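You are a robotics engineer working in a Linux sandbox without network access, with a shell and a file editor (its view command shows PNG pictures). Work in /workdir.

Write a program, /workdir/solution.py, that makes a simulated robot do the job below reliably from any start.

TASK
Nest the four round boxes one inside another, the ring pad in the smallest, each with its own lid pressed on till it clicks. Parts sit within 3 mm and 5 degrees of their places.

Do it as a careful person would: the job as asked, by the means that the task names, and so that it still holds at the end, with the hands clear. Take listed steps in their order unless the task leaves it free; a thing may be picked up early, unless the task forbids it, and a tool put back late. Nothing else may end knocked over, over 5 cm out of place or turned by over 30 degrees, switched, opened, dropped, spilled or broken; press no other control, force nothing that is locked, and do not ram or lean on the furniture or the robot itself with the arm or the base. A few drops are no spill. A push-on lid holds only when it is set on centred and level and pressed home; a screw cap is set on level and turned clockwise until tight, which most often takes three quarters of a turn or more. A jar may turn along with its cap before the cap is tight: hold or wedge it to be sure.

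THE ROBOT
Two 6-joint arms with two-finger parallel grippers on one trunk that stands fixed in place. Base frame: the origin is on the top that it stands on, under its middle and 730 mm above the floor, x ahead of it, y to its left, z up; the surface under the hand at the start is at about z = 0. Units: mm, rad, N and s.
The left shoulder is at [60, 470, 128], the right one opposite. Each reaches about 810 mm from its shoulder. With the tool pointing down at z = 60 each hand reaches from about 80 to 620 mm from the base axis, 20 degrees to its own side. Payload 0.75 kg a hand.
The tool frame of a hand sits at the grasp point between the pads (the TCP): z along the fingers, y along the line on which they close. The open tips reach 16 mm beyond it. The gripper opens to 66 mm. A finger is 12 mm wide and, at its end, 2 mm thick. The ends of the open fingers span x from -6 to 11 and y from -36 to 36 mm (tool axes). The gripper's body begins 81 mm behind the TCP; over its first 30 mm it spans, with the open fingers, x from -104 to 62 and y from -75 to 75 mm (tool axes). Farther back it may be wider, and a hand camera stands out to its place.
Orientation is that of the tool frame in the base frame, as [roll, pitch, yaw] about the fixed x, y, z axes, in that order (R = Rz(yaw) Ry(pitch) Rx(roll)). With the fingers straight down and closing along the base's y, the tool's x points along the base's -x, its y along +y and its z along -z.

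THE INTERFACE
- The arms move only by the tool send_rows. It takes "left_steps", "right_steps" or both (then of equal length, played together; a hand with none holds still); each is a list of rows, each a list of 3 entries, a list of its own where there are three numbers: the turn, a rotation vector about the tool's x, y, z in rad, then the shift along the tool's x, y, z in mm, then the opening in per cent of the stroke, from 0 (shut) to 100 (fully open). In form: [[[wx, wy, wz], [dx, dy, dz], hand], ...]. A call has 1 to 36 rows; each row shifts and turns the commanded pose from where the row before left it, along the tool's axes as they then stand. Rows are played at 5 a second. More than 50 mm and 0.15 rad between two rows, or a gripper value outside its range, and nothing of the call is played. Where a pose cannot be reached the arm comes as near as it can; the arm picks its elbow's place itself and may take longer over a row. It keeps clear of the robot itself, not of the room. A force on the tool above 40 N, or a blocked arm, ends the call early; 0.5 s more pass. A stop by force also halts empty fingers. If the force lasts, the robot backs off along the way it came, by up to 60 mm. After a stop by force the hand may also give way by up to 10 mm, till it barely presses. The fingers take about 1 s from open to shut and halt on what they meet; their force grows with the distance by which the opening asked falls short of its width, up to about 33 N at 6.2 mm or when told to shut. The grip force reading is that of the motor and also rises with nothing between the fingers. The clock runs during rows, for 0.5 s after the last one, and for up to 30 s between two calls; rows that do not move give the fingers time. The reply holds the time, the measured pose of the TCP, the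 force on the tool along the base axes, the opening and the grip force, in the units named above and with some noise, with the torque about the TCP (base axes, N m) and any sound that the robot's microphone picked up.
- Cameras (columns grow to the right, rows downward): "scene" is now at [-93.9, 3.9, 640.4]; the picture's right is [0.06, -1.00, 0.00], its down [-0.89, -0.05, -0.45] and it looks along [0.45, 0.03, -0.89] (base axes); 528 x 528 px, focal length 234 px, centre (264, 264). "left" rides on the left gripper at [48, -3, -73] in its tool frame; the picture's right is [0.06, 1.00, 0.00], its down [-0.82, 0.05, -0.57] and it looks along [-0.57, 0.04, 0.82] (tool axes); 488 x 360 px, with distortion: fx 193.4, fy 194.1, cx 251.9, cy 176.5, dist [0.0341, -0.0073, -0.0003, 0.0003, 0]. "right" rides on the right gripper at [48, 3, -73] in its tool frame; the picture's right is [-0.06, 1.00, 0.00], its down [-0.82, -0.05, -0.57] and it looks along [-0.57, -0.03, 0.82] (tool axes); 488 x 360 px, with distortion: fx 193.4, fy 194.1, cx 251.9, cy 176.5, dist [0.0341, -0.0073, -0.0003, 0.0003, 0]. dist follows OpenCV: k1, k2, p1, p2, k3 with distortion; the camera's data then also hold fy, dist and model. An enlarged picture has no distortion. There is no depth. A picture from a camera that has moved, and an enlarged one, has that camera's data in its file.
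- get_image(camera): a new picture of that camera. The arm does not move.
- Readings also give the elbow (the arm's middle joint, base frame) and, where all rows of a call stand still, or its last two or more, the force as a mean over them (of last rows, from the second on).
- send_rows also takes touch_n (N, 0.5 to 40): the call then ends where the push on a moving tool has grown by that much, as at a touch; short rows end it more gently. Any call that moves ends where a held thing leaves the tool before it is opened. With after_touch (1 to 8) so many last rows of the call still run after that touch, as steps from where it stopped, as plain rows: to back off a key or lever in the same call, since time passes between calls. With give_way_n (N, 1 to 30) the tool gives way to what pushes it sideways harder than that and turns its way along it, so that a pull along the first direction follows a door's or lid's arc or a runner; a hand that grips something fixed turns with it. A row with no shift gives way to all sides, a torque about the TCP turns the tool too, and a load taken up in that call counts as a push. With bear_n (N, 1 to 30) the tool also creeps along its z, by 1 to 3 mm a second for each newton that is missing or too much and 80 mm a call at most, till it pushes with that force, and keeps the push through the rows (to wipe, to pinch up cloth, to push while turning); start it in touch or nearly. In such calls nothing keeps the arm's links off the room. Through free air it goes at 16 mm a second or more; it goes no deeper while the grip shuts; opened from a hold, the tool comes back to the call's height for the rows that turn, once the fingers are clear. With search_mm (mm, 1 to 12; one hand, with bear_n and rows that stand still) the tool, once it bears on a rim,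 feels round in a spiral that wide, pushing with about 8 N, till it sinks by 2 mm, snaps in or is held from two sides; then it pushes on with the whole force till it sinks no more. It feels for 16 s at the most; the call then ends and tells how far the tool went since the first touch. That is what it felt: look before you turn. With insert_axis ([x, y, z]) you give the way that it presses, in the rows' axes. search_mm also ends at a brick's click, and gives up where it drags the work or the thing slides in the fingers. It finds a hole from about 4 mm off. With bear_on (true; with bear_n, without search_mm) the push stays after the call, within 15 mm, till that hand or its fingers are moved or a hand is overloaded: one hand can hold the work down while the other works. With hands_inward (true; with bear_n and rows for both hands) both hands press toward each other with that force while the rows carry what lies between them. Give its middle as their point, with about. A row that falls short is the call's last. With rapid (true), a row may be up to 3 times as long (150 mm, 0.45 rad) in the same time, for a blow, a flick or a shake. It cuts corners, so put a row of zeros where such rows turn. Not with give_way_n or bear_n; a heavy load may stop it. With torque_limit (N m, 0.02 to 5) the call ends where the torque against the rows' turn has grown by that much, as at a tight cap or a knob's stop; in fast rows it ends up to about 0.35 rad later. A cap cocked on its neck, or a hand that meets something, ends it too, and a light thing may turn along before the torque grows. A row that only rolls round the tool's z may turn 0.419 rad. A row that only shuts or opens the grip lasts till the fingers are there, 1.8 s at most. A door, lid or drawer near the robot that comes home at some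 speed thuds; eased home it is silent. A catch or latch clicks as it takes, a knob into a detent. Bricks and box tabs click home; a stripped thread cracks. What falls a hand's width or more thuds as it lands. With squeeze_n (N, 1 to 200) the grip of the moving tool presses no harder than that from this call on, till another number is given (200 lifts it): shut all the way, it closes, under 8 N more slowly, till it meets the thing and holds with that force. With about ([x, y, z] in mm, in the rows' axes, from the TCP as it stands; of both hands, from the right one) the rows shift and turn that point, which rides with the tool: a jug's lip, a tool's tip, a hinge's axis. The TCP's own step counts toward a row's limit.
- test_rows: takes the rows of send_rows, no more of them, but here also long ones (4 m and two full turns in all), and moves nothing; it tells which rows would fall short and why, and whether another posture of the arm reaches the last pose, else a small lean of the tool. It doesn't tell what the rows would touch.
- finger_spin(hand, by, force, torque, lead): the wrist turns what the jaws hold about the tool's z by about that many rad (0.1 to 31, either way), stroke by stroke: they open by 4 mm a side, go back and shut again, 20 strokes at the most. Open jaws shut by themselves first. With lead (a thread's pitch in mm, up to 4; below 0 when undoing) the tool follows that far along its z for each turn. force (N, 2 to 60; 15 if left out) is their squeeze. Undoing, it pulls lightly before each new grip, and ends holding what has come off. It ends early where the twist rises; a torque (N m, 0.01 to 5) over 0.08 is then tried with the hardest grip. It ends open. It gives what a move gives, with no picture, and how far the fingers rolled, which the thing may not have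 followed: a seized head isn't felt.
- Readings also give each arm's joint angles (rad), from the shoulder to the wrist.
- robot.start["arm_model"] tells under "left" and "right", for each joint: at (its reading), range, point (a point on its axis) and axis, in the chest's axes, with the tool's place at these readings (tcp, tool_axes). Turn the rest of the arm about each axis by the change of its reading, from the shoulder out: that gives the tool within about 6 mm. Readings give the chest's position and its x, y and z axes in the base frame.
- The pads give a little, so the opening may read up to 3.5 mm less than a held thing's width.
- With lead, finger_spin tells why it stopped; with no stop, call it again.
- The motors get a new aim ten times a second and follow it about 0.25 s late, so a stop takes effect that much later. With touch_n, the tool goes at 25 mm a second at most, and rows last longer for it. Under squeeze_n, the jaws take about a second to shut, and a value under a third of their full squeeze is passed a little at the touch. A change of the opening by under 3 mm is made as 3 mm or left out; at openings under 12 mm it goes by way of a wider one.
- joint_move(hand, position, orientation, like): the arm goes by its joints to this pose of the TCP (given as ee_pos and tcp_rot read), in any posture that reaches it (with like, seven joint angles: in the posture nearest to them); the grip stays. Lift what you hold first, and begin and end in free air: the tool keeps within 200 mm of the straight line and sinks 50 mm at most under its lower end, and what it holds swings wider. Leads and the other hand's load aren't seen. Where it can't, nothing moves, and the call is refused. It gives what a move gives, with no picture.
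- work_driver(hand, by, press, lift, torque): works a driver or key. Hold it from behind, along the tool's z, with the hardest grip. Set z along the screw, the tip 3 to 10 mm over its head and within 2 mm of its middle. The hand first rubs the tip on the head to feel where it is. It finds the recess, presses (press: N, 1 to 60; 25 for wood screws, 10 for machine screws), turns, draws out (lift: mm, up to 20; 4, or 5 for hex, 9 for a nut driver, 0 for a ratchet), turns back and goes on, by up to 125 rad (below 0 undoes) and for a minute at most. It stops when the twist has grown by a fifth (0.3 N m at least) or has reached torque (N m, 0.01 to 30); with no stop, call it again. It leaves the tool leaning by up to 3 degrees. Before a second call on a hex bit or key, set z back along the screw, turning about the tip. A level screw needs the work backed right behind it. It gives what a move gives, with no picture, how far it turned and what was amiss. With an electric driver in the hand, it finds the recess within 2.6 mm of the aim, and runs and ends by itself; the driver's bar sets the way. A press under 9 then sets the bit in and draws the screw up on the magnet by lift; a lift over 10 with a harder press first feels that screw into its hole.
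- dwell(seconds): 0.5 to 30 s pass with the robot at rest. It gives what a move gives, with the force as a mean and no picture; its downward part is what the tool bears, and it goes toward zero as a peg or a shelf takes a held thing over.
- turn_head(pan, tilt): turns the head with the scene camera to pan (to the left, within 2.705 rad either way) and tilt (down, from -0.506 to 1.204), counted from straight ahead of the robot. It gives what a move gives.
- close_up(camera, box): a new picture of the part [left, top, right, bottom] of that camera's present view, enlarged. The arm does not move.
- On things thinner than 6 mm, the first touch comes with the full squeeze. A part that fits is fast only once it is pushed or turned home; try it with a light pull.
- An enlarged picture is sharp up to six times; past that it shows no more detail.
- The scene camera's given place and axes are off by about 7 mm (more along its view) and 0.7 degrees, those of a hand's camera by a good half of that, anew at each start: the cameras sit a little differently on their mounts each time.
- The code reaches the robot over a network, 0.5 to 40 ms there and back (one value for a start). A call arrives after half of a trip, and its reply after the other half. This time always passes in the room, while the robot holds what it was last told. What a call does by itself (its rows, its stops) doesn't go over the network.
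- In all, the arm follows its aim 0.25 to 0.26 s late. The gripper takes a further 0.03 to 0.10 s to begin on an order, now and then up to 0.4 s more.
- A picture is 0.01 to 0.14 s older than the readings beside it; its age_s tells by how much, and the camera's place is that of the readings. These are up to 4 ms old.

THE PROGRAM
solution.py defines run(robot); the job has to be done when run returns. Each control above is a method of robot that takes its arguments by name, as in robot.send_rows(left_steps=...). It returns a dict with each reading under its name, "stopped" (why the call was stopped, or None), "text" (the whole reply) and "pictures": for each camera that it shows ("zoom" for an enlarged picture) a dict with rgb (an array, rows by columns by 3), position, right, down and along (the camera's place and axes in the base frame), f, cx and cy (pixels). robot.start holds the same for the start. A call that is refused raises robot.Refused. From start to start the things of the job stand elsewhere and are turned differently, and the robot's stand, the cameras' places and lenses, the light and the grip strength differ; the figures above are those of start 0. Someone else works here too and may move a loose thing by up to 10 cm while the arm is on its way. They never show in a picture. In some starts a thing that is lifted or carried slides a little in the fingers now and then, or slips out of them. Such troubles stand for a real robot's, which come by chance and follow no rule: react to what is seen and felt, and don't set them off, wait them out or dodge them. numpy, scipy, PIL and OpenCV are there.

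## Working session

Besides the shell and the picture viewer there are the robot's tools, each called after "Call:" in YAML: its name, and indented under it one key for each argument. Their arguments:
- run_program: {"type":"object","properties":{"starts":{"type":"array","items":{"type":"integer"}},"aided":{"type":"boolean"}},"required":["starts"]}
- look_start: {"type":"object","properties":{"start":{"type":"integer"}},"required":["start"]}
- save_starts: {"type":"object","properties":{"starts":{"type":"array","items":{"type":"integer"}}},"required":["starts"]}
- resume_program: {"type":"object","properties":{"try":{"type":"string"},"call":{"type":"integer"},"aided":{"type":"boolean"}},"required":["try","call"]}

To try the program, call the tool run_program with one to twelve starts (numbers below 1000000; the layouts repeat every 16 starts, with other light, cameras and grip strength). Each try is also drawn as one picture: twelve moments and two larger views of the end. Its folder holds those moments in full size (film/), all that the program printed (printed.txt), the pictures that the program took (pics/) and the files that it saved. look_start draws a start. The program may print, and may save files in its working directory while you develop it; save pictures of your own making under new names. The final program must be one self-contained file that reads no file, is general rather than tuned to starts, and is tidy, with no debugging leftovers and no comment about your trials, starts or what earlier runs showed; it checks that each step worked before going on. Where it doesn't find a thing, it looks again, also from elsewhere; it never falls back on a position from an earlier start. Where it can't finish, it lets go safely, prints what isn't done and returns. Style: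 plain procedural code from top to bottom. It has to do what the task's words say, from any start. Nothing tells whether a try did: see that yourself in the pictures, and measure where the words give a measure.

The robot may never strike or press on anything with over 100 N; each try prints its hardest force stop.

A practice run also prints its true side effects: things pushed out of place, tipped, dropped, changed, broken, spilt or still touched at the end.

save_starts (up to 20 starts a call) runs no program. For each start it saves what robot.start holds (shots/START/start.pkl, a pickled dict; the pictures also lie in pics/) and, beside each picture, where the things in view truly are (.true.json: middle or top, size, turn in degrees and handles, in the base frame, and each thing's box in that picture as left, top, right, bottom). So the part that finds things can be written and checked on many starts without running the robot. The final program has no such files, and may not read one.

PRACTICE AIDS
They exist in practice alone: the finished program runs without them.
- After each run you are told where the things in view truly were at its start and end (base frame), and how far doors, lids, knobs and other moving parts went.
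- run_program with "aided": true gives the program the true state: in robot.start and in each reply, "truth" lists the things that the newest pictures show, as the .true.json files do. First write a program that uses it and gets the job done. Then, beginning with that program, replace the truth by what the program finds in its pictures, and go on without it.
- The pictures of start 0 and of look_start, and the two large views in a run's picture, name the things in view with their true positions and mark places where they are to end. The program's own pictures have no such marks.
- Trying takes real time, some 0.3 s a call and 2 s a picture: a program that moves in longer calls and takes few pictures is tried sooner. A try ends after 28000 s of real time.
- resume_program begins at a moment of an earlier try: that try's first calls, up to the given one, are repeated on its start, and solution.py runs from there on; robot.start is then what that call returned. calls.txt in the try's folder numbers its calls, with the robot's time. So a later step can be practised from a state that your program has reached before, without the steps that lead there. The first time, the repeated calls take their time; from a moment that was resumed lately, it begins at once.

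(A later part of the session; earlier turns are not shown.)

```bash
cd /workdir && cp -r src src_045 && python3 dev/final.py && wc -l solution.py && sed -n 1,420p solution.py
```

```text
unused: []
long: []
lines 1558
1558 solution.py
"""Nest four round boxes, the ring pad in the smallest, and press each lid on till it clicks.

One Kalman filter holds the poses of all parts, the pose of the scene camera and the errors of both arms.
Every picture updates it by the outlines of the parts. Lengths are in mm, angles in rad.
"""
from types import SimpleNamespace as Record

import cv2
import numpy as np
from scipy.linalg import block_diag
from scipy.spatial.transform import Rotation

UP = np.array([0.0, 0.0, 1.0])
RING = np.array([(np.cos(angle), np.sin(angle), 0) for angle in np.arange(12) * np.pi / 6])

# The things on the table.
BOARD = 9.0  # height of the board's top
BOARD_SIZE = np.array([320, 660])
WOOD = np.array([1.0, 0.85, 0.6])  # the board's colour, which serves for the white balance
FLOOR = 3.0  # thickness of a box's floor and of a lid's top
KNOB_R, KNOB_H = 8.0, 14.0
SMALL = 26.0  # a part under this radius fits between the fingers
# Radius at the foot, radius at the top, inner radius, height.
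SHAPES = {
    'teal box': (76.0, 75.75, 73.3, 95.35), 'pink box': (58.05, 57.75, 55.0, 72.3),
    'yellow box': (40.0, 39.6, 36.95, 49.2), 'purple box': (21.9, 21.7, 18.95, 25.75),
    'teal lid': (79.25, 79.35, 0, 22.25), 'pink lid': (61.15, 61.35, 0, 20.15),
    'yellow lid': (43.2, 43.45, 0, 17.0), 'purple lid': (24.95, 25.05, 0, 13.7),
    'grey pad': (17.65, 17.4, 0, 18.8)}
# Middle and spread of the hue in degrees, and the saturations between which the colour fades in.
COLOURS = {'teal': (183, 35, 0.15, 0.40), 'pink': (-10, 28, 0.12, 0.25), 'yellow': (43, 30, 0.35, 0.55),
           'purple': (-78, 50, 0.08, 0.24), 'wood': (38, 18, 0.15, 0.22)}

# The robot.
POST_R = 32.0  # radius of the post that carries the head
JOINTS = [0, 1, 3, 4, 5, 6]  # the six of the seven angles that move
TIP = np.array([2.5, 0.0, 16.0])  # the point between the fingertips, from the TCP
WRIST = 216.0  # from that point back to the wrist
REACH = 575.0  # the farthest that the wrist is taken from the shoulder
STROKE = 66.0
LEANS = np.radians([0, 5, -5, 10, -10, 15, -15, 20, 25, 30, 35])
SHY = 9.0  # room for a finger between two boxes is made by setting the inner one this far off the middle
# Doubt about an arm: joint zeros, sag, base shift and turn, tool shift and turn, and what holds only nearby.
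ARM_DOUBT = np.repeat([0.035, 0.015, 7.0, 0.01, 1.0, 0.008, 0.25, 0.001], [6, 4, 3, 3, 3, 3, 3, 3])


# ---------------------------------------------------------------- geometry

def turn(vector):
    return cv2.Rodrigues(np.array(vector, float))[0]


def turn_vector(matrix):
    return Rotation.from_matrix(matrix).as_rotvec()


def length(v):
    return np.linalg.norm(v, axis=-1)


def unit(v):
    return v / np.maximum(length(v), 1e-12)[..., None]


def level(v):
    return v * [1, 1, 0]


def angle_between(a, b):
    return np.arctan2(length(np.cross(a, b)), a @ b)


def turn_onto(a, b):
    return turn(unit(np.cross(a, b)) * angle_between(a, b))


def cross_matrix(v):
    return np.array([[0, -v[2], v[1]], [v[2], 0, -v[0]], [-v[1], v[0], 0]])


def nearest_rotation(columns):
    u, _, vt = np.linalg.svd(np.array(columns, float).T)
    return u @ vt


def ramp(x, low, high):
    return np.clip((x - low) / (high - low), 0, 1)


def aim(bearing, lean=0.0):
    """Tool axes with the fingers pointing down and leaning towards the bearing."""
    return turn(bearing * UP) @ turn([0, -lean, 0]) @ np.diag([-1.0, 1.0, -1.0])


def twist_at(p, axes):
    """Turns shifts along the axes and turns about them at p into a motion about the origin."""
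    twist = np.zeros((6, 6))
    twist[:3, :3] = twist[3:, 3:] = axes
    twist[:3, 3:] = cross_matrix(p) @ axes
    return twist


def finger_points(gap, side, taper=0.37, last=84):
    """Edges of a finger, from the point midway between the tips, in tool axes."""
    back = np.arange(0, last + 1, 7.0)
    inner = [np.c_[x * np.minimum(5 + 0.37 * back, 29), side * (gap / 2 + 0.1 * back), -back] for x in (-1, 1)]
    outer = [np.c_[x * np.minimum(5 + taper * back, 29), side * (gap / 2 + np.minimum(1 + 0.42 * back, 26)), -back]
             for x in (-1, 1)]
    return np.vstack(inner + outer)


def body_points():
    """The gripper's rail, camera and camera mount, from the point midway between the tips."""
    rail = [(x, y, z) for x in (-33, 0, 33) for y in np.linspace(-75, 75, 7) for z in (-84, -120)]
    cameras = [(x, y, z) for x, low in ((60, -86), (-70, -95), (-106, -95)) for y in (-24, 0, 24) for z in (low, -150)]
    return np.array(rail + cameras, float)


# ---------------------------------------------------------------- the arms' model

def read_pose(hand, q):
    """The TCP, the tool's axes, and the joints' axes and places, as the motors tell them."""
    R, shift, axes, points = np.eye(3), np.zeros(3), [], []
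    for axis, point, angle in zip(hand.axes, hand.points, q - hand.at):
        axes.append(R @ axis)
        points.append(R @ point + shift)
        step = turn(axis * angle)
        shift = R @ (point - step @ point) + shift
        R = R @ step
    return R @ hand.tcp + shift, R @ hand.tool, np.array(axes), np.array(points)


def weight_levers(hand, q):
    p, _, axes, points = read_pose(hand, q)
    return np.cross(axes[1:5], np.array([points[4], points[4], p, p]) - points[1:5])[:, 2] / 400


def true_pose(hand, q):
    """Like read_pose, but for the point between the fingertips and with the arm's errors as far as known."""
    e = hand.errors
    p, R, axes, points = read_pose(hand, q + e[:6] + np.r_[0, e[6:10] * weight_levers(hand, q), 0])
    base = turn(e[13:16])
    shift = hand.shoulder - base @ hand.shoulder + e[10:13]
    return (base @ (p + R @ (TIP + e[16:19])) + shift + e[22:25], turn(e[25:28]) @ base @ R @ turn(e[19:22]),
            axes @ base.T, points @ base.T + shift)


def jacobian(p, axes, points):
    return np.vstack([np.cross(axes, p - points).T, axes.T])


def solve(pose_of, hand, p, R, q):
    """Joint angles near q that give this pose."""
    for _ in range(40):
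        p_now, R_now, axes, points = pose_of(hand, q)
        step = np.linalg.solve(jacobian(p_now, axes, points), np.r_[p - p_now, turn_vector(R @ R_now.T)])
        q = q + step / max(1, np.abs(step).max() / 0.3)
        q[2] = max(q[2], 0.06)
        if np.abs(step).max() < 2e-5:
            break
    return q


# ---------------------------------------------------------------- the filter

def new_slot(world, doubt):
    start = len(world.state)
    world.state = np.r_[world.state, np.zeros(len(doubt))]
    world.cov = block_diag(world.cov, np.diag(np.square(doubt)))
    return slice(start, len(world.state))


def refresh(world):
    """Work out every pose from the filter's state, and how it changes with the state."""
    for hand in world.hands:
        hand.errors = world.state[hand.slot]
        hand.p, hand.R, axes, hand.joints = true_pose(hand, hand.q)
        joints = jacobian(np.zeros(3), axes, hand.joints)
        hand.twist = np.zeros((6, len(world.state)))
        hand.twist[:, hand.slot] = np.hstack([joints, joints[:, 1:5] * weight_levers(hand, hand.q),
                                              twist_at(hand.shoulder, np.eye(3)), twist_at(hand.p, hand.R),
                                              twist_at(hand.p, np.eye(3))])
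        hand.eye.p, hand.eye.R = hand.p + hand.R @ hand.mount.p, hand.R @ hand.mount.R
        hand.eye.twist = hand.twist
    for thing in [world.eye, *world.parts.values()]:
        state, holder = world.state[thing.slot], thing.holder
        thing.p, thing.R = state[:3].copy(), turn(state[3:]) @ thing.base
        thing.twist = np.zeros((6, len(world.state)))
        if holder is not None:
            thing.p, thing.R = holder.p + holder.R @ thing.p, holder.R @ thing.R
            thing.twist += holder.twist
        thing.twist[:, thing.slot] = twist_at(thing.p, np.eye(3) if holder is None else holder.R)


def loosen(world, thing, doubt):
    """Forget how well the thing's pose was known."""
    world.cov[thing.slot, :] = world.cov[:, thing.slot] = 0
    world.cov[thing.slot, thing.slot] = np.diag(np.square(doubt))


def put(world, thing, p, R, doubt, holder=None):
    """Give a thing a new pose, from now on at rest or fixed to the holder."""
    if holder is not None:
        p, R = holder.R.T @ (p - holder.p), holder.R.T @ R
    thing.holder, thing.base = holder, R
    world.state[thing.slot] = np.r_[p, 0, 0, 0]
    loosen(world, thing, doubt)
    refresh(world)


def pin(world, thing, entry, value, doubt):
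    """Tell the filter one entry of a thing's pose."""
    i = thing.slot.start + entry
    gain = world.cov[:, i] / (world.cov[i, i] + doubt ** 2)
    world.state = world.state + gain * (value - world.state[i])
    world.cov = world.cov - np.outer(gain, world.cov[i])
    refresh(world)


def known_parts(world):
    return [part for part in world.parts.values() if part.known]


def names(parts):
    return [part.name for part in parts]


def floor_of(box):
    return box.p + FLOOR * UP


def rim_of(box):
    return box.p + box.h * UP


def tilt_of(part):
    return angle_between(part.R[:, 2], UP)


def apart(a, b):
    return length(level(a - b))


def is_inside(part, box):
    return part.r < box.inner and apart(part.p, box.p) < box.inner - part.r + 4 and part.holder is None


def container_of(world, part):
    boxes = [box for box in known_parts(world) if is_inside(part, box)]
    return min(boxes, key=lambda box: box.r, default=None)


def with_contents(world, part):
    return [part] + [other for other in known_parts(world) if is_inside(other, part)]


def jostle(world, part, doubt):
    """Allow for a part having slid, with all that stands in it."""
    for axis in (0, 1):
        rows = [other.slot.start + axis for other in with_contents(world, part)]
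        world.cov[np.ix_(rows, rows)] += doubt ** 2


def overhang(world, p):
    """How far a place lies beyond the board's nearest edge, and which way that edge faces."""
    off = (p - world.board)[:2]
    beyond = np.abs(off) - BOARD_SIZE / 2
    return beyond.max(), np.eye(3)[beyond.argmax()] * np.sign(off[beyond.argmax()])


def stands_flat(world, part):
    """Tell whether the part stands level on the board, beside it or in a box, and if so let the filter know."""
    box = container_of(world, part)
    ground = BOARD if overhang(world, part.p)[0] < part.r / 2 else 0.0
    height = part.under + (ground if box is None else floor_of(box)[2])
    if part.holder is not None or tilt_of(part) > min(0.07, 2.5 / part.r) or abs(part.p[2] - height) > 2.8:
        return False
    for entry, value, doubt in zip((2, 3, 4), (height, *turn_vector(part.base.T)), (0.1, 0.001, 0.001)):
        pin(world, part, entry, value, doubt)
    return True


# ---------------------------------------------------------------- pictures

def given_eye(picture):
    return Record(p=np.array(picture['position'], float),
                  R=nearest_rotation([picture['right'], picture['down'], picture['along']]))


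def hue_and_saturation(rgb):
    a = rgb[..., 0] - (rgb[..., 1] + rgb[..., 2]) / 2
    b = (rgb[..., 1] - rgb[..., 2]) * 0.866
    return np.degrees(np.arctan2(b, a)), np.hypot(a, b) / (rgb.max(-1) + 12)


def likeness(rgb, colour):
    hue, saturation = hue_and_saturation(rgb)
    if colour == 'grey':
        warm = np.maximum(ramp(np.abs(hue - 40), 85, 45), ramp(saturation, 0.12, 0.07))
        return ramp(saturation, 0.28, 0.21) * warm * ramp(rgb.max(-1), 45, 70)
    middle, spread, low, high = COLOURS[colour]
    off = np.abs((hue - middle + 180) % 360 - 180)
    return ramp(off, 1.3 * spread, 0.6 * spread) * ramp(saturation, low, high)


def new_view(picture, eye, gain=1.0):
    dist = picture.get('dist')
    return Record(eye=eye, rgb=cv2.GaussianBlur(picture['rgb'].astype(np.float32), (0, 0), 0.6) * gain,
                  f=np.array([picture['f'], picture.get('fy', picture['f'])]),
                  centre=np.array([picture['cx'], picture['cy']]) - 0.5,
                  dist=np.zeros(5) if dist is None else np.array(dist))


def project(view, points):
    local = (points - view.eye.p) @ view.eye.R
    xy = local[..., :2] / np.maximum(local[..., 2:], 1.0)
    k1, k2, p1, p2, _ = view.dist
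    x, y = xy[..., 0], xy[..., 1]
    rr = np.minimum(x * x + y * y, 3.5)
    radial = 1 + k1 * rr + k2 * rr * rr
    bent = np.stack([x * radial + 2 * p1 * x * y + p2 * (rr + 2 * x * x),
                     y * radial + p1 * (rr + 2 * y * y) + 2 * p2 * x * y], -1)
    return bent * view.f + view.centre


def sample(image, pixels):
    pixels = pixels.astype(np.float32)
    return cv2.remap(image, pixels[..., 0], pixels[..., 1], cv2.INTER_LINEAR, borderMode=cv2.BORDER_REPLICATE)


def white_balance(picture):
    """Gains that give the board its usual colour: it has the commonest tint that wood takes in warm or cold light."""
    view = new_view(picture, given_eye(picture))
    pixels = project(view, np.mgrid[150:430:6.0, -300:300:6.0, BOARD:BOARD + 1].reshape(3, -1).T)
    pixels = pixels[np.all((pixels > 0) & (pixels < view.rgb.shape[1::-1]), axis=1)]
    rgb = sample(cv2.GaussianBlur(view.rgb, (0, 0), 1), pixels[None])[0] + 1
    tints = np.log(rgb / WOOD / (rgb[:, 1:2] / WOOD[1]))[rgb[:, 1] > 0.5 * np.percentile(rgb[:, 1], 80)]
    alike = length(tints[::8, None] - tints) < 0.1
    votes = alike.sum(1) * ramp(np.abs(tints[::8] @ [0.55, 0, 0.83]), 0.4, 0.1)
    gain = np.exp(-np.median(tints[alike[votes.argmax()]], axis=0))
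    return (gain / gain.mean()).astype(np.float32)


def fill_hull(mask, pixels):
    corners = cv2.convexHull(np.round(pixels.clip(-5000, 5000) * 16).astype(np.int32))
    cv2.fillConvexPoly(mask, corners, 255, cv2.LINE_AA, 4)


def robot_mask(world, view):
    """Where the robot itself, or the picture's border, hides the scene."""
    mask = np.zeros(view.rgb.shape[:2], np.uint8)
    cube = np.array([(x, y, z) for x in (-1, 1) for y in (-1, 1) for z in (-1, 1)])
    for hand in world.hands:
        own = view.eye is hand.eye
        solids = [finger_points(hand.gap, side, 0.2, 70 if own else 84) @ hand.R.T + hand.p for side in (-1, 1)]
        if not own:
            wrist, elbow = hand.joints[4], hand.joints[2]
            solids += [body_points() @ hand.R.T + hand.p, np.vstack([wrist + 25 * cube, elbow + 25 * cube]),
                       np.vstack([wrist + 30 * cube, hand.p - 130 * hand.R[:, 2] + 30 * cube])]
        for points in solids:
            if own or np.all((points - view.eye.p) @ view.eye.R[:, 2] > 10):
                fill_hull(mask, project(view, points))
    mask[[0, -1]] = mask[:, [0, -1]] = 255
    return cv2.dilate(mask, np.ones((9, 9))).astype(np.float32) / 255


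def take(world, eye, points=None):
    """A new view from this eye, enlarged to the part of it that shows the points."""
    whole = new_view(world.robot.start['pictures'][eye.name], eye)
    size = np.array(whole.rgb.shape[1::-1])
    share = 1.0
    if points is not None:
        pixels = project(whole, points).clip(0, size)
        share = max(np.max((np.ptp(pixels, axis=0) + 6) / size), 1 / 6 if eye is world.eye else 0.4)
    if share > 0.7:
        picture = world.robot.get_image(camera=eye.name)['pictures'][eye.name]
    else:
        corner = np.clip((pixels.min(0) + pixels.max(0) - share * size) / 2, 0, (1 - share) * size)
        box = np.r_[corner, corner + share * size].round().astype(int).tolist()
        picture = world.robot.close_up(camera=eye.name, box=box)['pictures']['zoom']
    view = new_view(picture, eye, world.gains[eye.name])
    view.hidden = robot_mask(world, view)
    return view


def around(part, margin):
    """Points that enclose a part."""
    ring = RING * (part.r + margin)
    return np.vstack([ring - margin / 2 * UP, ring + (part.h + margin / 2) * UP]) @ part.R.T + part.p


# ---------------------------------------------------------------- outlines

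def outline(part, eye, count=120):
    """Visible edge points, their directions, steps towards the coloured side, and the sort of each edge."""
    axis = part.R[:, 2]
    angle = np.linspace(0, 2 * np.pi, count, endpoint=False)
    out = np.outer(np.cos(angle), part.R[:, 0]) + np.outer(np.sin(angle), part.R[:, 1])
    along = np.cross(axis, out)
    facing = np.sum(out * unit(eye.p - part.p - part.r * out), axis=1)
    top = part.p + part.h * axis
    back, front = facing < -0.02, facing > 0.05
    pieces = [(top + part.top * out[back], along[back], -out[back], 'rim' if part.inner else 'plain')]
    if not part.under:
        pieces.append((part.p + part.r * out[front], along[front], axis + 0 * out[front], 'plain'))
    if part.kind == 'box':
        pieces += [(top + part.inner * out[half], along[half], out[half], sort)
                   for half, sort in ((~front, 'rim'), (front, 'plain'))]
    if part.kind == 'lid':
        pieces.append((top + part.top * out[front], along[front], -out[front], 'trim'))
    sight = eye.p - part.p
    sight = sight - axis * (sight @ axis)
    if length(sight) > 1.2 * part.r:
        heights = np.linspace(0.1, 0.9, max(3, int(part.h / part.r * count / 9)))[:, None] * part.h
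        cos = part.r / length(sight)
        for side in (-1, 1):
            normal = cos * unit(sight) + side * np.sqrt(1 - cos * cos) * np.cross(axis, unit(sight))
            flank = part.p + part.r * normal + heights * axis
            pieces.append((flank, axis + 0 * flank, 0 * flank - normal, 'plain'))
    sort = np.concatenate([np.full(len(piece[0]), piece[3]) for piece in pieces])
```

```bash
cd /workdir && sed -n 421,850p solution.py
```

```text
    return [np.concatenate([piece[i] for piece in pieces]) for i in range(3)] + [sort]


def hidden_by(part, eye, points, knob_only=False, margin=1.0):
    """Which points lie behind the part, as seen from the eye."""
    start = (points - part.p) @ part.R
    step = (eye.p - part.p) @ part.R - start
    solids = [] if knob_only else [(part.r + margin, -part.under, part.h + margin)]
    if part.kind == 'lid':
        solids.append((KNOB_R + margin, part.h, part.h + KNOB_H + margin))
    hidden = np.zeros(len(points), bool)
    climb = np.where(np.abs(step[:, 2]) < 1e-6, 1e-6, step[:, 2])
    for radius, low, high in solids:
        t0, t1 = np.sort(np.clip([(low - start[:, 2]) / climb, (high - start[:, 2]) / climb], 0, 1), axis=0)
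        nearest = np.clip(-np.sum(start[:, :2] * step[:, :2], 1) / (length(step[:, :2]) ** 2 + 1e-9), t0, t1)
        least, first, last = [length(start[:, :2] + t[:, None] * step[:, :2]) for t in (nearest, t0, t1)]
        hit = (t1 > t0) & (least < radius)
        hidden |= hit & (np.maximum(first, last) > part.inner - margin) if part.kind == 'box' else hit
    return hidden


def find_edges(view, part, others, reach):
    """Look for the part's edges within reach (mm) of where they should be."""
    scale = view.f[0] / max((part.p + part.h * part.R[:, 2] - view.eye.p) @ view.eye.R[:, 2], 60)
    reach = round(float(np.clip(reach * scale, 2, 40)))
    points, along, inward, sort = outline(part, view.eye)
    pixels = project(view, points)
    keep = sample(view.hidden, pixels[None])[0] < 0.1
    for other in others:
        if keep.any():
            keep &= ~hidden_by(other, view.eye, points, other is part)
    if not keep.any():
        return None
    points, along, inward, sort, pixels = points[keep], along[keep], inward[keep], sort[keep], pixels[keep]
    tangent = unit(project(view, points + 0.1 * along) - pixels)
    normal = tangent[:, ::-1] * [1, -1]
    normal *= -np.sign(np.sum(normal * (project(view, points + 0.1 * inward) - pixels), 1))[:, None]
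    slope = np.stack([np.sum(normal * (project(view, points + 0.1 * e) - pixels), 1) for e in np.eye(3)], 1) / 0.1
    trim = round(max(3.5, 2.5 + 1.2 * scale) * 2)
    steps = np.arange(-2 * reach - 8, 2 * reach + trim + 2) / 2
    line = pixels[:, None] + steps[:, None] * normal[:, None]
    strips = [sample(view.rgb, line + k * tangent[:, None]) for k in (-1.5, 0, 1.5)]
    profile = sum(strips) / 3
    like = likeness(profile, part.colour)
    change = np.pad(length(profile[:, 2:] - profile[:, :-2]) / (profile[:, 1:-1].mean(2) + 30), ((0, 0), (1, 1)))
    inside = np.max([np.roll(like, k, 1) for k in (2, 3, 5)], axis=0)
    outside = np.minimum(np.roll(like, -3, 1), np.roll(like, -5, 1))
    if part.kind == 'pad':
        brightness = profile.mean(2) + 1
        outside *= ramp(np.roll(brightness, -4, 1) / np.roll(brightness, 4, 1), 0.5, 0.75)
    shaded = np.maximum(like, ramp(profile.max(2), 50, 30))
    both_sides = np.minimum(np.roll(like, 6, 1), np.roll(shaded, -trim, 1))
    drop = np.where(sort[:, None] == 'trim', both_sides, inside - outside)
    strength = cv2.blur(change, (3, 1)) * (sample(view.hidden, line) < 0.5)
    best = (drop.clip(0) * strength * (np.abs(steps) <= reach) / (1 + (steps / reach) ** 2)).argmax(1)
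    rows = np.arange(len(best))
    # The two edges of a rim that looks thin blur into one, so its middle is measured.
    width = (part.top - part.inner) * np.abs(np.sum(slope * inward, 1))
    thin = (sort == 'rim') & (width < 3.6)
    span = np.arange(-10, 5)
    window = rows[:, None], (best[:, None] + span).clip(0, len(steps) - 1)
    counts = span >= -4 - 2 * np.where(thin, width, 0)[:, None]
    weight = counts * change[window] ** np.where(thin, 1, 2)[:, None]
    offset = np.sum(weight * steps[window[1]], 1) / (weight.sum(1) + 1e-9) + thin * width / 2
    across = length(strips[0] - strips[2]) / 3 / (profile.mean(2) + 30)
    good = (drop[rows, best] > 0.35) & (strength[rows, best] > 0.03)
    good &= np.sum(counts * across[window], 1) < 0.55 * np.sum(counts * change[window], 1)
    faint = thin | (like[:, np.abs(steps) <= 3].min(1) > 0.5) & (part.kind != 'pad')
    motion = np.hstack([slope, np.cross(points, slope)])[good] @ (part.twist - view.eye.twist)
    return Record(part=part, expected=np.sum(good | ~faint), motion=motion, offset=offset[good],
                  reach=np.full(good.sum(), reach), tolerance=max(1.0, 0.35 * scale),
                  noise=np.hypot(1.0 + thin[good], 0.7 * length(slope[good])))


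def fit(world, views, parts, reaches):
    """Update the filter till the parts' outlines meet the edges. Notes for each part how many of them do."""
    prior, stiffness = world.state.copy(), np.linalg.inv(world.cov)
    for reach in reaches:
        found = [find_edges(view, part, known_parts(world), reach) for view in views for part in parts]
        found = [edges for edges in found if edges is not None]
        motion = np.vstack([np.zeros((0, len(prior)))] + [edges.motion for edges in found])
        offset, noise, widest = [np.concatenate([[]] + [getattr(edges, key) for edges in found])
                                 for key in ('offset', 'noise', 'reach')]
        step = np.zeros(len(prior))
        for share in np.geomspace(1, 0.15, 6):
            scale = np.maximum(share * widest, 0.5 * noise)
            weight = 1 / (noise * (1 + ((offset - motion @ step) / scale) ** 2)) ** 2
            information = motion.T @ (motion * weight[:, None]) + stiffness
            step = np.linalg.solve(information, motion.T @ (weight * offset) - stiffness @ (world.state - prior))
        world.state = world.state + step
        refresh(world)
    cov = np.linalg.inv(information)
    world.cov = (cov + cov.T) / 2
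    for part in parts:
        own = [edges for edges in found if edges.part is part]
        part.expected = sum(edges.expected for edges in own)
        part.met = sum(np.sum(np.abs(edges.offset - edges.motion @ step) < edges.tolerance) for edges in own)


# ---------------------------------------------------------------- finding things

def find_board(views):
    """The middle of the board: the place at which its outline best parts wood from what lies around it."""
    grid = np.mgrid[0:660:2.0, -500:500:2.0, BOARD:BOARD + 1][..., 0].transpose(1, 2, 0)
    wood = np.max([sample(likeness(view.rgb, 'wood') * (1 - view.hidden), project(view, grid)) for view in views], 0)
    less, even, more = [cv2.boxFilter(wood, -1, (BOARD_SIZE[::-1] // 2 + band).tolist(), normalize=False,
                                      borderType=cv2.BORDER_CONSTANT) for band in (-12, 0, 12)]
    return grid.reshape(-1, 3)[(2 * even - less - more).argmax()]


def template(part, towards):
    """For feet seen from these directions: points that have the part's colour, and points that have not."""
    def ring(radius, height, half_angle, count, side=1):
        angle = np.linspace(-half_angle, half_angle, count)
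        return np.c_[side * radius * np.cos(angle), radius * np.sin(angle), np.full(count, height)]
    plain = [ring(part.r + 5, 0, 1.3, 8), ring(part.r + 5, part.h, 1.3, 8, -1)]
    if part.kind == 'box':
        coloured = [ring(part.r, share * part.h, 1.2, 7) for share in (0.2, 0.5, 0.8)]
        coloured.append(ring(part.r - 1.5, part.h, 1.4, 5, -1))
        plain += [ring(0.7 * part.r, part.h, 2.8, 9), ring(0.3 * part.r, part.h, 2.4, 4)]
    else:
        coloured = [ring(0.85 * part.r, part.h, 2.9, 14), ring(0.55 * part.r, part.h, 2.0, 6),
                    ring(part.r, part.h / 2, 1.2, 5)]
    axes = np.stack([towards, np.cross(UP, towards), UP + 0 * towards], 1)
    return np.vstack(coloured) @ axes, np.vstack(plain) @ axes


def colour_layers(world, view, part):
    """For each pixel: how much it looks like the part, and how much it tells. What others cover tells nothing."""
    like, clear = likeness(view.rgb, part.colour), 1 - view.hidden
    for other in known_parts(world):
        if other is not part and np.all((around(other, 1) - view.eye.p) @ view.eye.R[:, 2] > 10):
            covered = np.zeros(like.shape, np.uint8)
            fill_hull(covered, project(view, around(other, 1)))
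            told_apart = other.colour != part.colour and part.kind != 'pad'
            clear = np.minimum(clear, np.where(covered > 0, like * told_apart, 1))
    return np.dstack([like * clear, clear]).astype(np.float32)


def rate_places(view, layers, part, feet):
    """How much the view looks as if the part stood at each of these places."""
    patches = cv2.dilate((layers[..., 0] > 0.5).astype(np.uint8), np.ones((25, 25)))
    pixels = project(view, feet + part.h / 2 * UP)
    near = (sample(patches, pixels[:, None])[:, 0] > 0) | (part.kind == 'box')
    rating = np.zeros(len(feet))
    if near.any():
        for points, sign in zip(template(part, unit(level(view.eye.p - feet[near]))), (1, -1)):
            seen = sample(layers, project(view, feet[near, None] + points))
            rating[near] += sign * seen[..., 0].sum(1) / (seen[..., 1].sum(1) + 2)
    if part.kind == 'box':
        # A box that leans towards the camera shows nothing but its rim.
        for left, top, width, height, _ in cv2.connectedComponentsWithStats(patches)[2][1:]:
            off = length(pixels - [left + width / 2, top + height / 2])
            if min(width, height) > 45 and off.min() < 10:
                rating[off.argmin()] = max(rating[off.argmin()], 0.55)
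    return rating


def candidates(world, views, part):
    """The likeliest places of a part: on the table, or in a box that has room for it."""
    feet = np.mgrid[40:660:5.0, -520:520:5.0, BOARD:BOARD + 1].reshape(3, -1).T
    others = [other for other in known_parts(world) if other is not part]
    for other in others:
        inside = apart(feet, other.p) < other.inner - part.r
        feet[inside, 2] = floor_of(other)[2]
        feet = feet[inside | (apart(feet, other.p) > other.r + part.r - 12)]
    for stand, radius in [(0 * UP, POST_R + 20)] + [(hand.shoulder, 80) for hand in world.hands]:
        feet = feet[apart(feet, stand) > radius + part.r]
    rating = np.max([rate_places(view, colour_layers(world, view, part), part, feet) for view in views], axis=0)
    for place in part.not_at:
        rating[apart(feet, place) < 0.6 * part.r] *= 0.6
    places = []
    while len(places) < 6 and rating.max() > 0.2:
        places.append(feet[rating.argmax()])
        rating[apart(feet, places[-1]) < 0.6 * part.r] = 0
    return places + [floor_of(box) for box in others if part.kind != 'pad' and box.inner > part.r
                     and not any(is_inside(other, box) for other in others)]


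def is_seen(part):
    return part.met >= max(25, 0.45 * part.expected)


def is_missed(part):
    return part.expected >= 40 and part.met < 0.35 * part.expected


def new_way(foot, tilt, doubt, favour=1.0, height_doubt=2.5, overhangs=(-np.inf, np.inf)):
    """A guess at how a part rests, with the doubt about its tilt and the least and most overhang that suits it."""
    return Record(foot=foot, R=turn(tilt), doubt=[40, 40, height_doubt, doubt, doubt, 0.001], favour=favour,
                  overhangs=overhangs)


def ways_to_rest(world, part, place):
    """How a part may rest near a place: about level, leaning over the board's edge, or beside the board."""
    most = 0 if place[2] == BOARD else np.inf
    ways = [new_way(place, 0 * UP, doubt, favour, overhangs=(-np.inf, most))
            for doubt, favour in ((0.004, 1.1), (0.12, 1.0))]
    beyond, outwards = overhang(world, place)
    if place[2] == BOARD and beyond > -15:
        tilt = 0.8 * BOARD / part.r * np.cross(UP, outwards)
        ways += [new_way(place - 0.2 * BOARD * UP, tilt, 0.06, 1.05, overhangs=(0, part.r)),
                 new_way(level(place), 0 * UP, 0.004, 1.1, overhangs=(part.r, np.inf))]
    return ways


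def ways_to_land(views, lid):
    """How a fallen lid may lie: at any tilt, with its top where all the views show its colour."""
    spots = level(lid.p) + np.mgrid[-150:151:8.0, -150:151:8.0, 16:140:8.0].reshape(3, -1).T
    share = np.min([sample(likeness(view.rgb, lid.colour), project(view, spots[:, None] + 0.55 * lid.r * RING)).mean(1)
                    for view in views], axis=0)
    if share.max() < 0.55:
        return []
    top = spots[share >= 0.9 * share.max()].mean(0)
    return [new_way(top - (lid.h + lid.under) * turn(tilt)[:, 2], tilt, 0.3, height_doubt=20)
            for tilt in (0 * UP, *(0.45 * RING[::2]), *(0.9 * RING))]


def search(world, views, part, guesses):
    """Find a part anew, and tell whether that worked. Each guess is a list of ways, the likeliest guess first."""
    saved, best = (world.state.copy(), world.cov.copy(), part.holder, part.base, part.known), None
    for ways in guesses:
        for way in ways:
            world.state, world.cov, part.known = saved[0].copy(), saved[1].copy(), True
            put(world, part, way.foot + part.under * way.R[:, 2], way.R, way.doubt)
            fit(world, views, [part], (20, 15, 10, 7, 4, 2, 1, 0))
            beyond, (least, most) = overhang(world, part.p)[0], way.overhangs
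            score = way.favour * part.met * (1 - 0.3 * ramp(max(least - beyond, beyond - most), 2, 8))
            if is_seen(part) and (best is None or score > best[0]):
                best = score, part.met, part.expected, world.state, world.cov, part.base
        if best is not None and best[1] > 0.7 * best[2] > 30:
            break
    if best is None:
        world.state, world.cov, part.holder, part.base, part.known = saved
    else:
        _, part.met, part.expected, world.state, world.cov, part.base = best
    refresh(world)
    return best is not None


def observe(world, views, reach=4):
    """Update everything from the views. Gives the parts that are not where they were thought to be."""
    reaches = [*np.geomspace(reach, 0.8, int(reach ** 0.5) + 2), 0]
    parts = known_parts(world)
    for part in parts:
        world.cov[part.slot, part.slot] += np.diag(np.square([0.05] * 3 + [0.0005] * 3))
    state, cov = world.state.copy(), world.cov.copy()
    fit(world, views, parts, reaches)
    missed = [part for part in parts if is_missed(part)]
    if missed:
        world.state, world.cov = state, cov
        refresh(world)
        fit(world, views, [part for part in parts if part.name not in names(missed)], reaches)
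    for part in filter(is_seen, parts):
        stands_flat(world, part)
    return missed


def forget(world, part):
    """Mark a part and what stands in it as to be found anew."""
    part.not_at = part.not_at[-1:] + [part.p]
    for other in with_contents(world, part):
        other.known = other.placed = False


def search_all(world, views):
    for part in world.parts.values():
        places = [] if part.known else candidates(world, views, part)
        if places and search(world, views, part, [ways_to_rest(world, part, place) for place in places]):
            stands_flat(world, part)
            world.board = find_board(world.views)


def survey(world):
    """Check the whole table with the scene camera, and search for what has moved or is not yet found."""
    world.views = [take(world, world.eye, np.array([(x, side * y, 0) for x in (80, 560) for y in (-15, 440)]))
                   for side in (1, -1)]
    world.board = find_board(world.views)
    for part in observe(world, world.views):
        if part.holder is None and container_of(world, part) is None:
            forget(world, part)
    search_all(world, world.views)


# ---------------------------------------------------------------- moving

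def new_friction():
    """A joint rests short of its command by an offset, a share of its load, and a band in the way it came."""
    lag = np.array([[0, 0, 2.2], [5.5, -25, 16.3], [-5.2, 0, 6.5], [0, 0, 2.4], [0, 0, 4.1], [0, 0, 2.0]]) / 1000
    return Record(lag=lag, cov=np.array([np.diag(0.2 * np.abs(row) + [0.001, 0, 0]) ** 2 for row in lag]))


def lag_terms(hand, q, way):
    load = np.r_[1, abs(weight_levers(hand, q)[0]), 1, 1, 1, 1]
    return np.c_[np.ones(6), load, load * way]


def command_for(hand, q, way):
    return q + np.sum(hand.friction.lag * lag_terms(hand, q, way), axis=1)


def learn_friction(hand, goal, way):
    friction = hand.friction
    for j, row in enumerate(lag_terms(hand, goal, way)):
        friction.cov[j] += np.diag([0.0005, 0, 0.0002]) ** 2
        if way[j]:
            gain = friction.cov[j] @ row / (row @ friction.cov[j] @ row + 0.0028 ** 2)
            friction.lag[j] += gain * np.clip(goal[j] - hand.q[j], -0.01, 0.01)
            friction.cov[j] -= np.outer(gain, row @ friction.cov[j])


def note(world, reply):
    """Take in a reply's readings."""
    for hand in world.hands:
        R = Rotation.from_euler('xyz', reply[hand.name + '_tcp_rot']).as_matrix()
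        q = solve(read_pose, hand, np.array(reply[hand.name + '_ee_pos']), R,
                  np.array(reply[hand.name + '_joint angles'])[JOINTS])
        keep = 0.85 * np.exp(-length(q - hand.q) / 0.4)
        nearby = slice(hand.slot.stop - 6, hand.slot.stop)
        world.state[nearby] *= keep
        world.cov[nearby, :] *= keep
        world.cov[:, nearby] *= keep
        world.cov[nearby, nearby] += np.diag(ARM_DOUBT[-6:] ** 2) * (1 - keep ** 2)
        hand.q, hand.gap = q, reply[hand.name + '_finger_gap']
        hand.force = np.array(reply[hand.name + '_ft_force'])
    heard = ' '.join(line for line in reply['text'].lower().splitlines() if line.startswith('heard'))
    world.clicked |= 'snap' in heard or 'click' in heard
    refresh(world)


def lose_load(world, hand):
    part, hand.load = hand.load, None
    put(world, part, part.p, np.eye(3), np.ones(6))
    part.known = False
    teal = world.parts.get('teal box')
    if part.kind == 'lid' and teal is not None and apart(part.p, teal.p) < teal.r + part.r + 30:
        world.fallen = part
        jostle(world, teal, 3)


def play(world, hand, commands, **options):
    """Command these joint angles, one set a row."""
    rows = []
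    for q in commands:
        p, R = read_pose(hand, q)[:2]
        shift, spin = p - hand.command.p, turn_vector(R @ hand.command.R.T)
        count = int(max(length(shift) / 48, length(spin) / 0.14)) + 1
        for i in range(count):
            axes = turn(spin * i / count) @ hand.command.R
            rows.append([(spin @ axes / count).tolist(), (shift @ axes / count).tolist(), hand.opening / STROKE * 100])
        hand.command = Record(p=p, R=R, q=q)
    hand.parked = False
    for first in range(0, len(rows), 36):
        reply = world.robot.send_rows(**{hand.name + '_steps': rows[first:first + 36]}, **options)
        note(world, reply)
        why = reply['stopped'] or ('out of reach' in reply['text'] and 'a pose is out of reach')
        if why:
            p, R = read_pose(hand, hand.q)[:2]
            hand.command = Record(p=p, R=R, q=hand.q)
            if hand.load is not None and 'left the tool' in why:
                lose_load(world, hand)
            raise RuntimeError(f'the {hand.name} arm was stopped: {why}')


def follow(world, hand, path, learn=True):
    """Move the joints along the path, leading each by its friction, and leave them at ease."""
    start, turning_point, way = hand.q, hand.q.copy(), np.zeros(6)
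    commands = []
    for q in path:
        moving = np.abs(q - turning_point) > 0.0004
        way = np.where(moving, np.sign(q - turning_point), way)
        turning_point = np.where(moving, q, turning_point)
        if not commands:
            commands.append(command_for(hand, start, 0.7 * way))
        commands.append(command_for(hand, q, way))
    play(world, hand, commands + commands[-1:] * 2 + [command_for(hand, path[-1], 0.2 * way)])
    if learn:
        learn_friction(hand, path[-1], way)


def straight(hand, p, R, speed, start=None):
    """Joint angles along a straight line, one set a row, easing in and out."""
    q = hand.q if start is None else start
    p0, R0 = true_pose(hand, q)[:2]
    spin = turn_vector(R @ R0.T)
    count = int(max(length(p - p0), 250 * length(spin)) / (0.2 * speed) * 1.3) + 2
    path = []
    for t in np.linspace(0, 1, count + 1)[1:]:
        t -= 0.8 * np.sin(2 * np.pi * t) / (2 * np.pi) * (0.4 if t < 0.5 else 1)
        q = solve(true_pose, hand, p0 + t * (p - p0), turn(t * spin) @ R0, q)
        path.append(q)
    return path


def move(world, hand, p, R, speed=60, learn=True):
    follow(world, hand, straight(hand, p, R, speed), learn)


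def set_opening(world, hand, opening, **options):
    hand.opening = opening
    play(world, hand, [hand.command.q] * 3, **options)


def bearing_of(hand, p):
    return np.arctan2(*(p - hand.shoulder)[1::-1])


def stretch(hand, p, R):
    return length(p - WRIST * R[:, 2] - hand.shoulder)


def within_reach(hand, p, R):
    """The tool's axes, leaning outwards as far as it takes to reach p."""
    outwards = turn(0.01 * np.cross(unit(level(p - hand.shoulder)), UP))
    for _ in range(90):
        if stretch(hand, p, R) <= REACH:
            break
        R = outwards @ R
    return R


def safe_height(world, hand):
    """How high the fingertips must be for hand and load to pass over everything."""
    top = max([BOARD] + [around(part, 0)[:, 2].max() + (KNOB_H if part.kind == 'lid' else 0)
                         for part in known_parts(world) if part.holder is None])
    if hand.load is None:
        return max(top + 35, 140)
    load = hand.load
    return top + 22 + load.under + (hand.p - load.p) @ load.R[:, 2] + load.r * np.sin(tilt_of(load))
```

```bash
cd /workdir && sed -n 851,1200p solution.py
```

```text
def travel(world, hand, p, R):
    """Go up, across and down to a pose."""
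    height = safe_height(world, hand)
    speed = 200 if hand.load is None else 130
    path = [hand.q]
    if hand.p[2] < height - 3:
        above = level(hand.p) + height * UP
        path += straight(hand, above, within_reach(hand, above, hand.R), speed * 0.7)
    above = level(p) + max(height, p[2]) * UP
    bearing = bearing_of(hand, above)
    roll = turn_vector(aim(bearing).T @ turn_onto(R[:, 2], -UP) @ R)[2]
    mirror = hand.axes[0, 2]
    start, guess = path[-1], np.array([mirror * bearing, 0.2, 1.3, 0, 1.6, mirror * roll])
    end = solve(true_pose, hand, above, within_reach(hand, above, R), guess)
    count = int(np.max(np.abs(end - start) * [550, 450, 350, 250, 250, 250]) / (0.2 * speed)) + 3
    for t in (1 - np.cos(np.linspace(0, np.pi, count + 1)[1:])) / 2:
        q = start + t * (end - start)
        p_now, R_now = true_pose(hand, q)[:2]
        if p_now[2] < height - 4:
            p_now[2] = height - 4
            q = solve(true_pose, hand, p_now, within_reach(hand, p_now, R_now), q)
        path.append(q)
    if p[2] < height - 1:
        path += straight(hand, p, R, speed * 0.6, path[-1])
    follow(world, hand, path)


def rest_place(hand):
    return hand.shoulder * [1, 1, 0] + [270, -0.04 * hand.shoulder[1], 200]


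def park(world, hand):
    """Take a hand out of the way."""
    if not hand.parked:
        travel(world, hand, rest_place(hand) - 16 * UP, aim(0))
        hand.parked = True


def reach_out(world, hand, p, R):
    """Travel to a pose, with the other hand out of the way."""
    for other in world.hands:
        if other is not hand:
            park(world, other)
    travel(world, hand, p, R)


def take_command(world, hand, p):
    """Go to a pose by the joints; that also makes the commanded pose known."""
    R = aim(bearing_of(hand, p))
    note(world, world.robot.joint_move(hand=hand.name, position=p.tolist(), like=np.insert(hand.q, 2, 0).tolist(),
                                       orientation=Rotation.from_matrix(R).as_euler('xyz').tolist()))
    hand.command = Record(p=p, R=R, q=solve(read_pose, hand, p, R, hand.q))


def find_fingertips(world, hand):
    """Place the hand's camera by where it sees the corners of the fingertips."""
    for opening, inwards in ((42, 0), (27, 0.25), (52, 0.5), (34, -0.3)):
        take_command(world, hand, rest_place(hand) - [0, inwards * hand.shoulder[1], 0])
        set_opening(world, hand, opening)
        picture = world.robot.close_up(camera=hand.name, box=[150, 70, 350, 218])['pictures']['zoom']
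        view = new_view(picture, hand.mount, world.gains[hand.name])
        rgb = cv2.GaussianBlur(view.rgb, (0, 0), 1.0)
        bright = rgb.max(2)
        between = (np.median(bright[:120]) + np.median(bright[-50:, :60])) / 2
        dark = ((bright < between) & (np.ptp(rgb, axis=2) < 0.25 * bright + 5)).astype(np.float32)
        rays, misfit = [], 0
        for side in (-1, 1):
            corner = project(view, np.array([5, side * hand.gap / 2, 0]))
            wedge = np.zeros((41, 41), np.uint8)
            fill_hull(wedge, project(view, finger_points(hand.gap, side, 0.2, 28)) - corner + 20)
            match = cv2.matchTemplate(dark, wedge.astype(np.float32) / 255, cv2.TM_SQDIFF) / wedge.size
            left, top = np.maximum(corner - 85, 0).astype(int)
            least, _, at, _ = cv2.minMaxLoc(match[top:top + 130, left:left + 130])
            ray = hand.mount.R @ np.r_[(np.add(at, [left + 20, top + 20]) - view.centre) / view.f, 1]
            rays.append(ray / ray[2])
            misfit = max(misfit, least)
        skew, span, _ = rays[1] - rays[0]
        place = [5, 0, 0] - np.mean(rays, axis=0) * (hand.gap + 0.35) / span
        if misfit < 0.08 and abs(skew / span) < 0.03 and length(place - hand.mount.p) < 18:
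            hand.mount.p, hand.parked = place, inwards <= 0
            refresh(world)
            return
    raise RuntimeError(f'the {hand.name} camera does not show the fingertips')


# ---------------------------------------------------------------- looking at the work

def look(world, hand, parts, reach=4, scene=False):
    """Measure these parts with a hand's camera, and perhaps the scene camera too. Gives those that are missed."""
    for part in parts:
        jostle(world, part, 0.3)
    points = np.vstack([around(part, reach + 4) for part in parts])
    views = [take(world, eye, points) for eye in [hand.eye] + [world.eye] * scene]
    missed = names(observe(world, views, reach))
    return [part for part in parts if part.name in missed]


def check_place(world, hand, part, reach, others=(), scene=False):
    """Measure a part that must be in plain view."""
    look(world, hand, [part, *others], reach, scene)
    if not is_seen(part):
        forget(world, part)
        search_all(world, [take(world, hand.eye)])
        raise RuntimeError(f'the {part.name} is not where it should be')


def check_rest(world, hand, part):
    """See from close by how a part rests. From afar, a small one looks level even if it leans over an edge."""
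    axis, ways = part.R[:, 2], ways_to_rest(world, part, level(part.p) + BOARD * UP)
    search(world, [take(world, hand.eye, around(part, 15))], part, [ways])
    if angle_between(axis, part.R[:, 2]) > 0.15:
        raise RuntimeError(f'the {part.name} does not lie as it seemed to')


def hold_doubt(hand, size):
    """How a load may shift and turn in the fingers."""
    loose = 1 if hand.grasp.side else 0.2
    return size * np.array([1, loose, 1, 0.03 * loose, 0.03, 0.03])


def check_load(world, hand, others=(), reach=4):
    """Measure how the load sits in the fingers, and the parts that it is going to."""
    for wide in (reach, 14):
        loosen(world, hand.load, hold_doubt(hand, wide / 4))
        missed = look(world, hand, [hand.load, *others], wide, True)
        if hand.load.met > 0.55 * hand.load.expected:
            break
    if hand.gap < 0.4 * hand.grasp.width or missed:
        raise RuntimeError(f'the {(missed or [hand.load])[0].name} is not where it should be')


def find_arm(world, hand):
    """Learn the first of an arm's errors from two wide views of the parts."""
    teal, hand.opening = world.parts['teal box'], STROKE
    for far in (0, 1):
        p = level(hand.shoulder + (0.6 + 0.15 * far) * (teal.p - hand.shoulder)) + (190 - 30 * far) * UP
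        reach_out(world, hand, p, aim(bearing_of(hand, p) + (0.5 - far) * 0.8, 0.1 + 0.1 * far))
        views, state, cov = [take(world, hand.eye)], world.state, world.cov
        for shift in ((0, 0), (18, 0), (-18, 0), (0, 18), (0, -18)):
            world.state, world.cov = state.copy(), cov.copy()
            world.state[hand.slot.start + 10:hand.slot.start + 12] += shift
            refresh(world)
            observe(world, views, 12 if far else 28)
            if sum(part.met for part in known_parts(world)) > 0.5 * sum(part.expected for part in known_parts(world)):
                break
        else:
            world.state, world.cov = state, cov
            refresh(world)
            raise RuntimeError(f'the {hand.name} camera does not show the parts as the scene camera does')


def look_down(world, place):
    """The view of a place from above with the nearer hand's camera, in a list that is empty if it is out of reach."""
    hand = min(world.hands, key=lambda hand: apart(hand.shoulder, place))
    p = level(place) + 40 * unit(level(hand.shoulder - place)) + 180 * UP
    R = within_reach(hand, p, aim(bearing_of(hand, p), 0.15))
    if not (hand.ready and p[0] > 150 and 250 < stretch(hand, p, R) <= REACH):
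        return []
    reach_out(world, hand, p, R)
    views = [take(world, hand.eye)]
    observe(world, views)
    return views


def look_for(world, part):
    """Search for a part from the scene camera's clear view, and then from above with the hands' cameras."""
    if part.known:
        return
    for hand in world.hands:
        park(world, hand)
    survey(world)
    for place in [part.p] + [np.array([x, y, 0]) for y in (0, 180, -180, 320, -320) for x in (220, 440)]:
        views = [] if part.known else look_down(world, place)
        if views:
            search_all(world, views)
    if not part.known:
        part.not_at = []
        raise RuntimeError(f'the {part.name} is nowhere to be seen')


# ---------------------------------------------------------------- planning

def new_grasp(part, lean, side):
    """A lid is taken by its knob, a wide box by the wall on one side, and a small thing gently across its top."""
    if part.kind == 'lid':
        point, width, squeeze = [0, 0, part.h + 3 + 5 * np.sin(abs(lean))], 2 * KNOB_R, 200
    elif side:
        width, squeeze = part.top - part.inner, 200
        point = [0, side * (part.inner + width / 2), part.h - 11 - part.r / 9]
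    else:
        point, width, squeeze = [0, 0, 0.63 * part.h], 2 * part.r, 7
    axes = aim(0, lean)
    return Record(lean=lean, side=side, foot=-(point @ axes), axis=UP @ axes, width=width, squeeze=squeeze,
                  opening=width + 15, release=width + 10)


def tool_pose(grasp, bearing, foot, axis=UP):
    """The hand's pose when the part that it holds has this foot and axis."""
    R = aim(bearing, grasp.lean)
    R = turn_onto(R @ grasp.axis, axis) @ R
    return foot - R @ grasp.foot, R


def clearance(world, part, p, R, opening):
    """How far the hand stays from everything but this part."""
    points = np.vstack([finger_points(opening, -1, 0.25), finger_points(opening, 1, 0.25), body_points()]) @ R.T + p
    gaps = [length(level(points)) - POST_R, 3 * (points[:, 2] - BOARD)]
    for other in known_parts(world):
        if other.name != part.name:
            local = (points - other.p) @ other.R
            radius = length(local[:, :2])
            top = other.h + (KNOB_H if other.kind == 'lid' else 0)
            aside = other.inner - radius if apart(p, other.p) < other.inner else radius - other.r
            gaps.append(np.maximum(aside, local[:, 2] - top))
    return np.min(gaps)


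def best_bearing(world, hand, part, grasp, foot, axis, height, opening, shy=0.0):
    """The cost of the best way to hold the part at this place and up to this height above, and its bearing."""
    natural, best = bearing_of(hand, foot), (np.inf, 0.0)
    for off in sorted(np.radians(np.arange(-90, 91, 15)), key=abs):
        cost = 0.5 * off ** 2
        if cost > best[0]:
            break
        p, R = tool_pose(grasp, natural + off, foot, axis)
        p = p + shy * unit(level(foot - p))
        far = max(stretch(hand, p, R), stretch(hand, p + height * UP, R))
        if far < REACH and stretch(hand, p, R) > 200 and R[:, 2] @ unit(level(hand.shoulder - p)) < 0.4:
            room = clearance(world, part, p, R, opening)
            cost += 3 * ramp(room, 16, 0) ** 2 + 0.3 * ramp(far, 540, REACH)
            if room > 1.5 and cost < best[0]:
                best = cost, natural + off
    return best


def best_plan(world, part, foot, height=30, shy=0.0):
    """The best hand and grasp to take the part to this place. The cost is infinite if there is none."""
    sides = (-1, 1) if part.kind == 'box' and part.r > SMALL else (0,)
    choices = [(hand, new_grasp(part, lean, side)) for lean in LEANS for hand in world.hands for side in sides]
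    best = Record(cost=np.inf)
    for hand, grasp in [(part.holder, part.holder.grasp)] if part.holder else choices:
        cost, taking = 8 * grasp.lean ** 2 + 0.15 * hand.parked, None
        if cost < best.cost and not part.holder:
            more, taking = best_bearing(world, hand, part, grasp, part.p, part.R[:, 2], 20, grasp.opening)
            cost += more
        if cost < best.cost:
            more, bearing = best_bearing(world, hand, part, grasp, foot, UP, height, grasp.release, shy)
            if cost + more < best.cost:
                best = Record(cost=cost + more, hand=hand, grasp=grasp, taking=taking, bearing=bearing, foot=foot)
    return best


def free_spots(world, part):
    """Places where the part could stand, each with the share of bare board under it."""
    spots = np.mgrid[100:480:20.0, -340:341:20.0, BOARD:BOARD + 1].reshape(3, -1).T
    for other in known_parts(world):
        if other is not part:
            spots = spots[apart(spots, other.p) > other.r + part.r + 10]
    spots = spots[length(level(spots)) > POST_R + part.r + 30]
    rings = spots[:, None] + min(part.r, 30) * RING
    wood = [sample(likeness(view.rgb, 'wood').astype(np.float32) * (1 - view.hidden), project(view, rings))
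            for view in world.views]
    return zip(spots + part.under * UP, np.max(wood, axis=0).mean(1))


def best_detour(world, part, *onward):
    """The best plan to stand the part on a free spot, from where it can be taken onward."""
    best = Record(cost=np.inf)
    for spot, wood in sorted(free_spots(world, part), key=lambda pair: apart(pair[0], part.p)):
        cost = 8 * (1 - wood) + apart(spot, part.p) / 200
        if cost < best.cost and onward:
            cost += best_plan(world, Record(**{**vars(part), 'p': spot, 'R': np.eye(3), 'holder': None}), *onward).cost
        if cost < best.cost:
            plan = best_plan(world, part, spot)
            plan.cost += cost
            best = plan if plan.cost < best.cost else best
    if best.cost == np.inf:
        raise RuntimeError(f'no hand can take the {part.name} to its place')
    return best


# ---------------------------------------------------------------- taking and setting down

def rise(world, hand, height, speed=45):
    p = hand.p + height * UP
    move(world, hand, p, within_reach(hand, p, hand.R), speed)


def settle(world, hand, p, R, tolerance, tries):
    """Bring the hand as near to a pose as its friction allows."""
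    for _ in range(tries):
        if apart(p, hand.p) > tolerance or abs(p[2] - hand.p[2]) > 1.5:
            move(world, hand, p, R, 20)


def pick(world, part, plan):
    """Close in on the part under the hand's camera and grip it."""
    hand, grasp = plan.hand, plan.grasp

    def pose(height):
        p, R = tool_pose(grasp, plan.taking, part.p + height * part.R[:, 2], part.R[:, 2])
        return p, within_reach(hand, p, R)

    hand.opening, hand.grasp = grasp.opening, grasp
    reach_out(world, hand, *pose(60))
    if part.r < SMALL and overhang(world, part.p)[0] > -8 and container_of(world, part) is None:
        check_rest(world, hand, part)
    loosen(world, part, [3, 3, 2, 0.04, 0.04, 0.001])
    for height, reach in ((27, 9), (0, 3)):
        check_place(world, hand, part, reach)
        move(world, hand, *pose(height), 45)
    settle(world, hand, *pose(0), 1.5, 2)
    set_opening(world, hand, 0, squeeze_n=grasp.squeeze)
    if not 0.4 * grasp.width < hand.gap < grasp.width + 3:
        raise RuntimeError(f'the fingers missed the {part.name}')
    # The fingers centre and align the part in the direction in which they close.
    across = hand.R[:, 1]
    p = part.p + across * ((hand.p + hand.R @ grasp.foot - part.p) @ across)
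    axis = unit(part.R[:, 2] - across * (part.R[:, 2] @ across))
    put(world, part, p, turn_onto(part.R[:, 2], axis) @ part.R, hold_doubt(hand, 2), hand)
    hand.load, part.placed = part, False


def load_pose(plan, foot):
    """The hand's pose that holds its load level with the foot at this place."""
    hand = plan.hand
    held = Record(lean=plan.grasp.lean, foot=(hand.load.p - hand.p) @ hand.R, axis=hand.load.R[:, 2] @ hand.R)
    p, R = tool_pose(held, plan.bearing, foot)
    for _ in range(3):
        R = within_reach(hand, p, R)
        p = foot - R @ held.foot
    return p, R


def bring(world, plan, target, spot, heights):
    """Lift the load and lower it by stages to spot(height), looking at it and the target at each."""
    hand = plan.hand
    rise(world, hand, 30)
    check_load(world, hand, reach=9)
    travel(world, hand, *load_pose(plan, spot(heights[0])))
    for height in heights[1:]:
        check_load(world, hand, [target])
        move(world, hand, *load_pose(plan, spot(height)), 35)
    check_load(world, hand, [target], 3)


def let_go(world, hand):
    """Open the fingers and draw them up and away."""
    part, hand.load = hand.load, None
```

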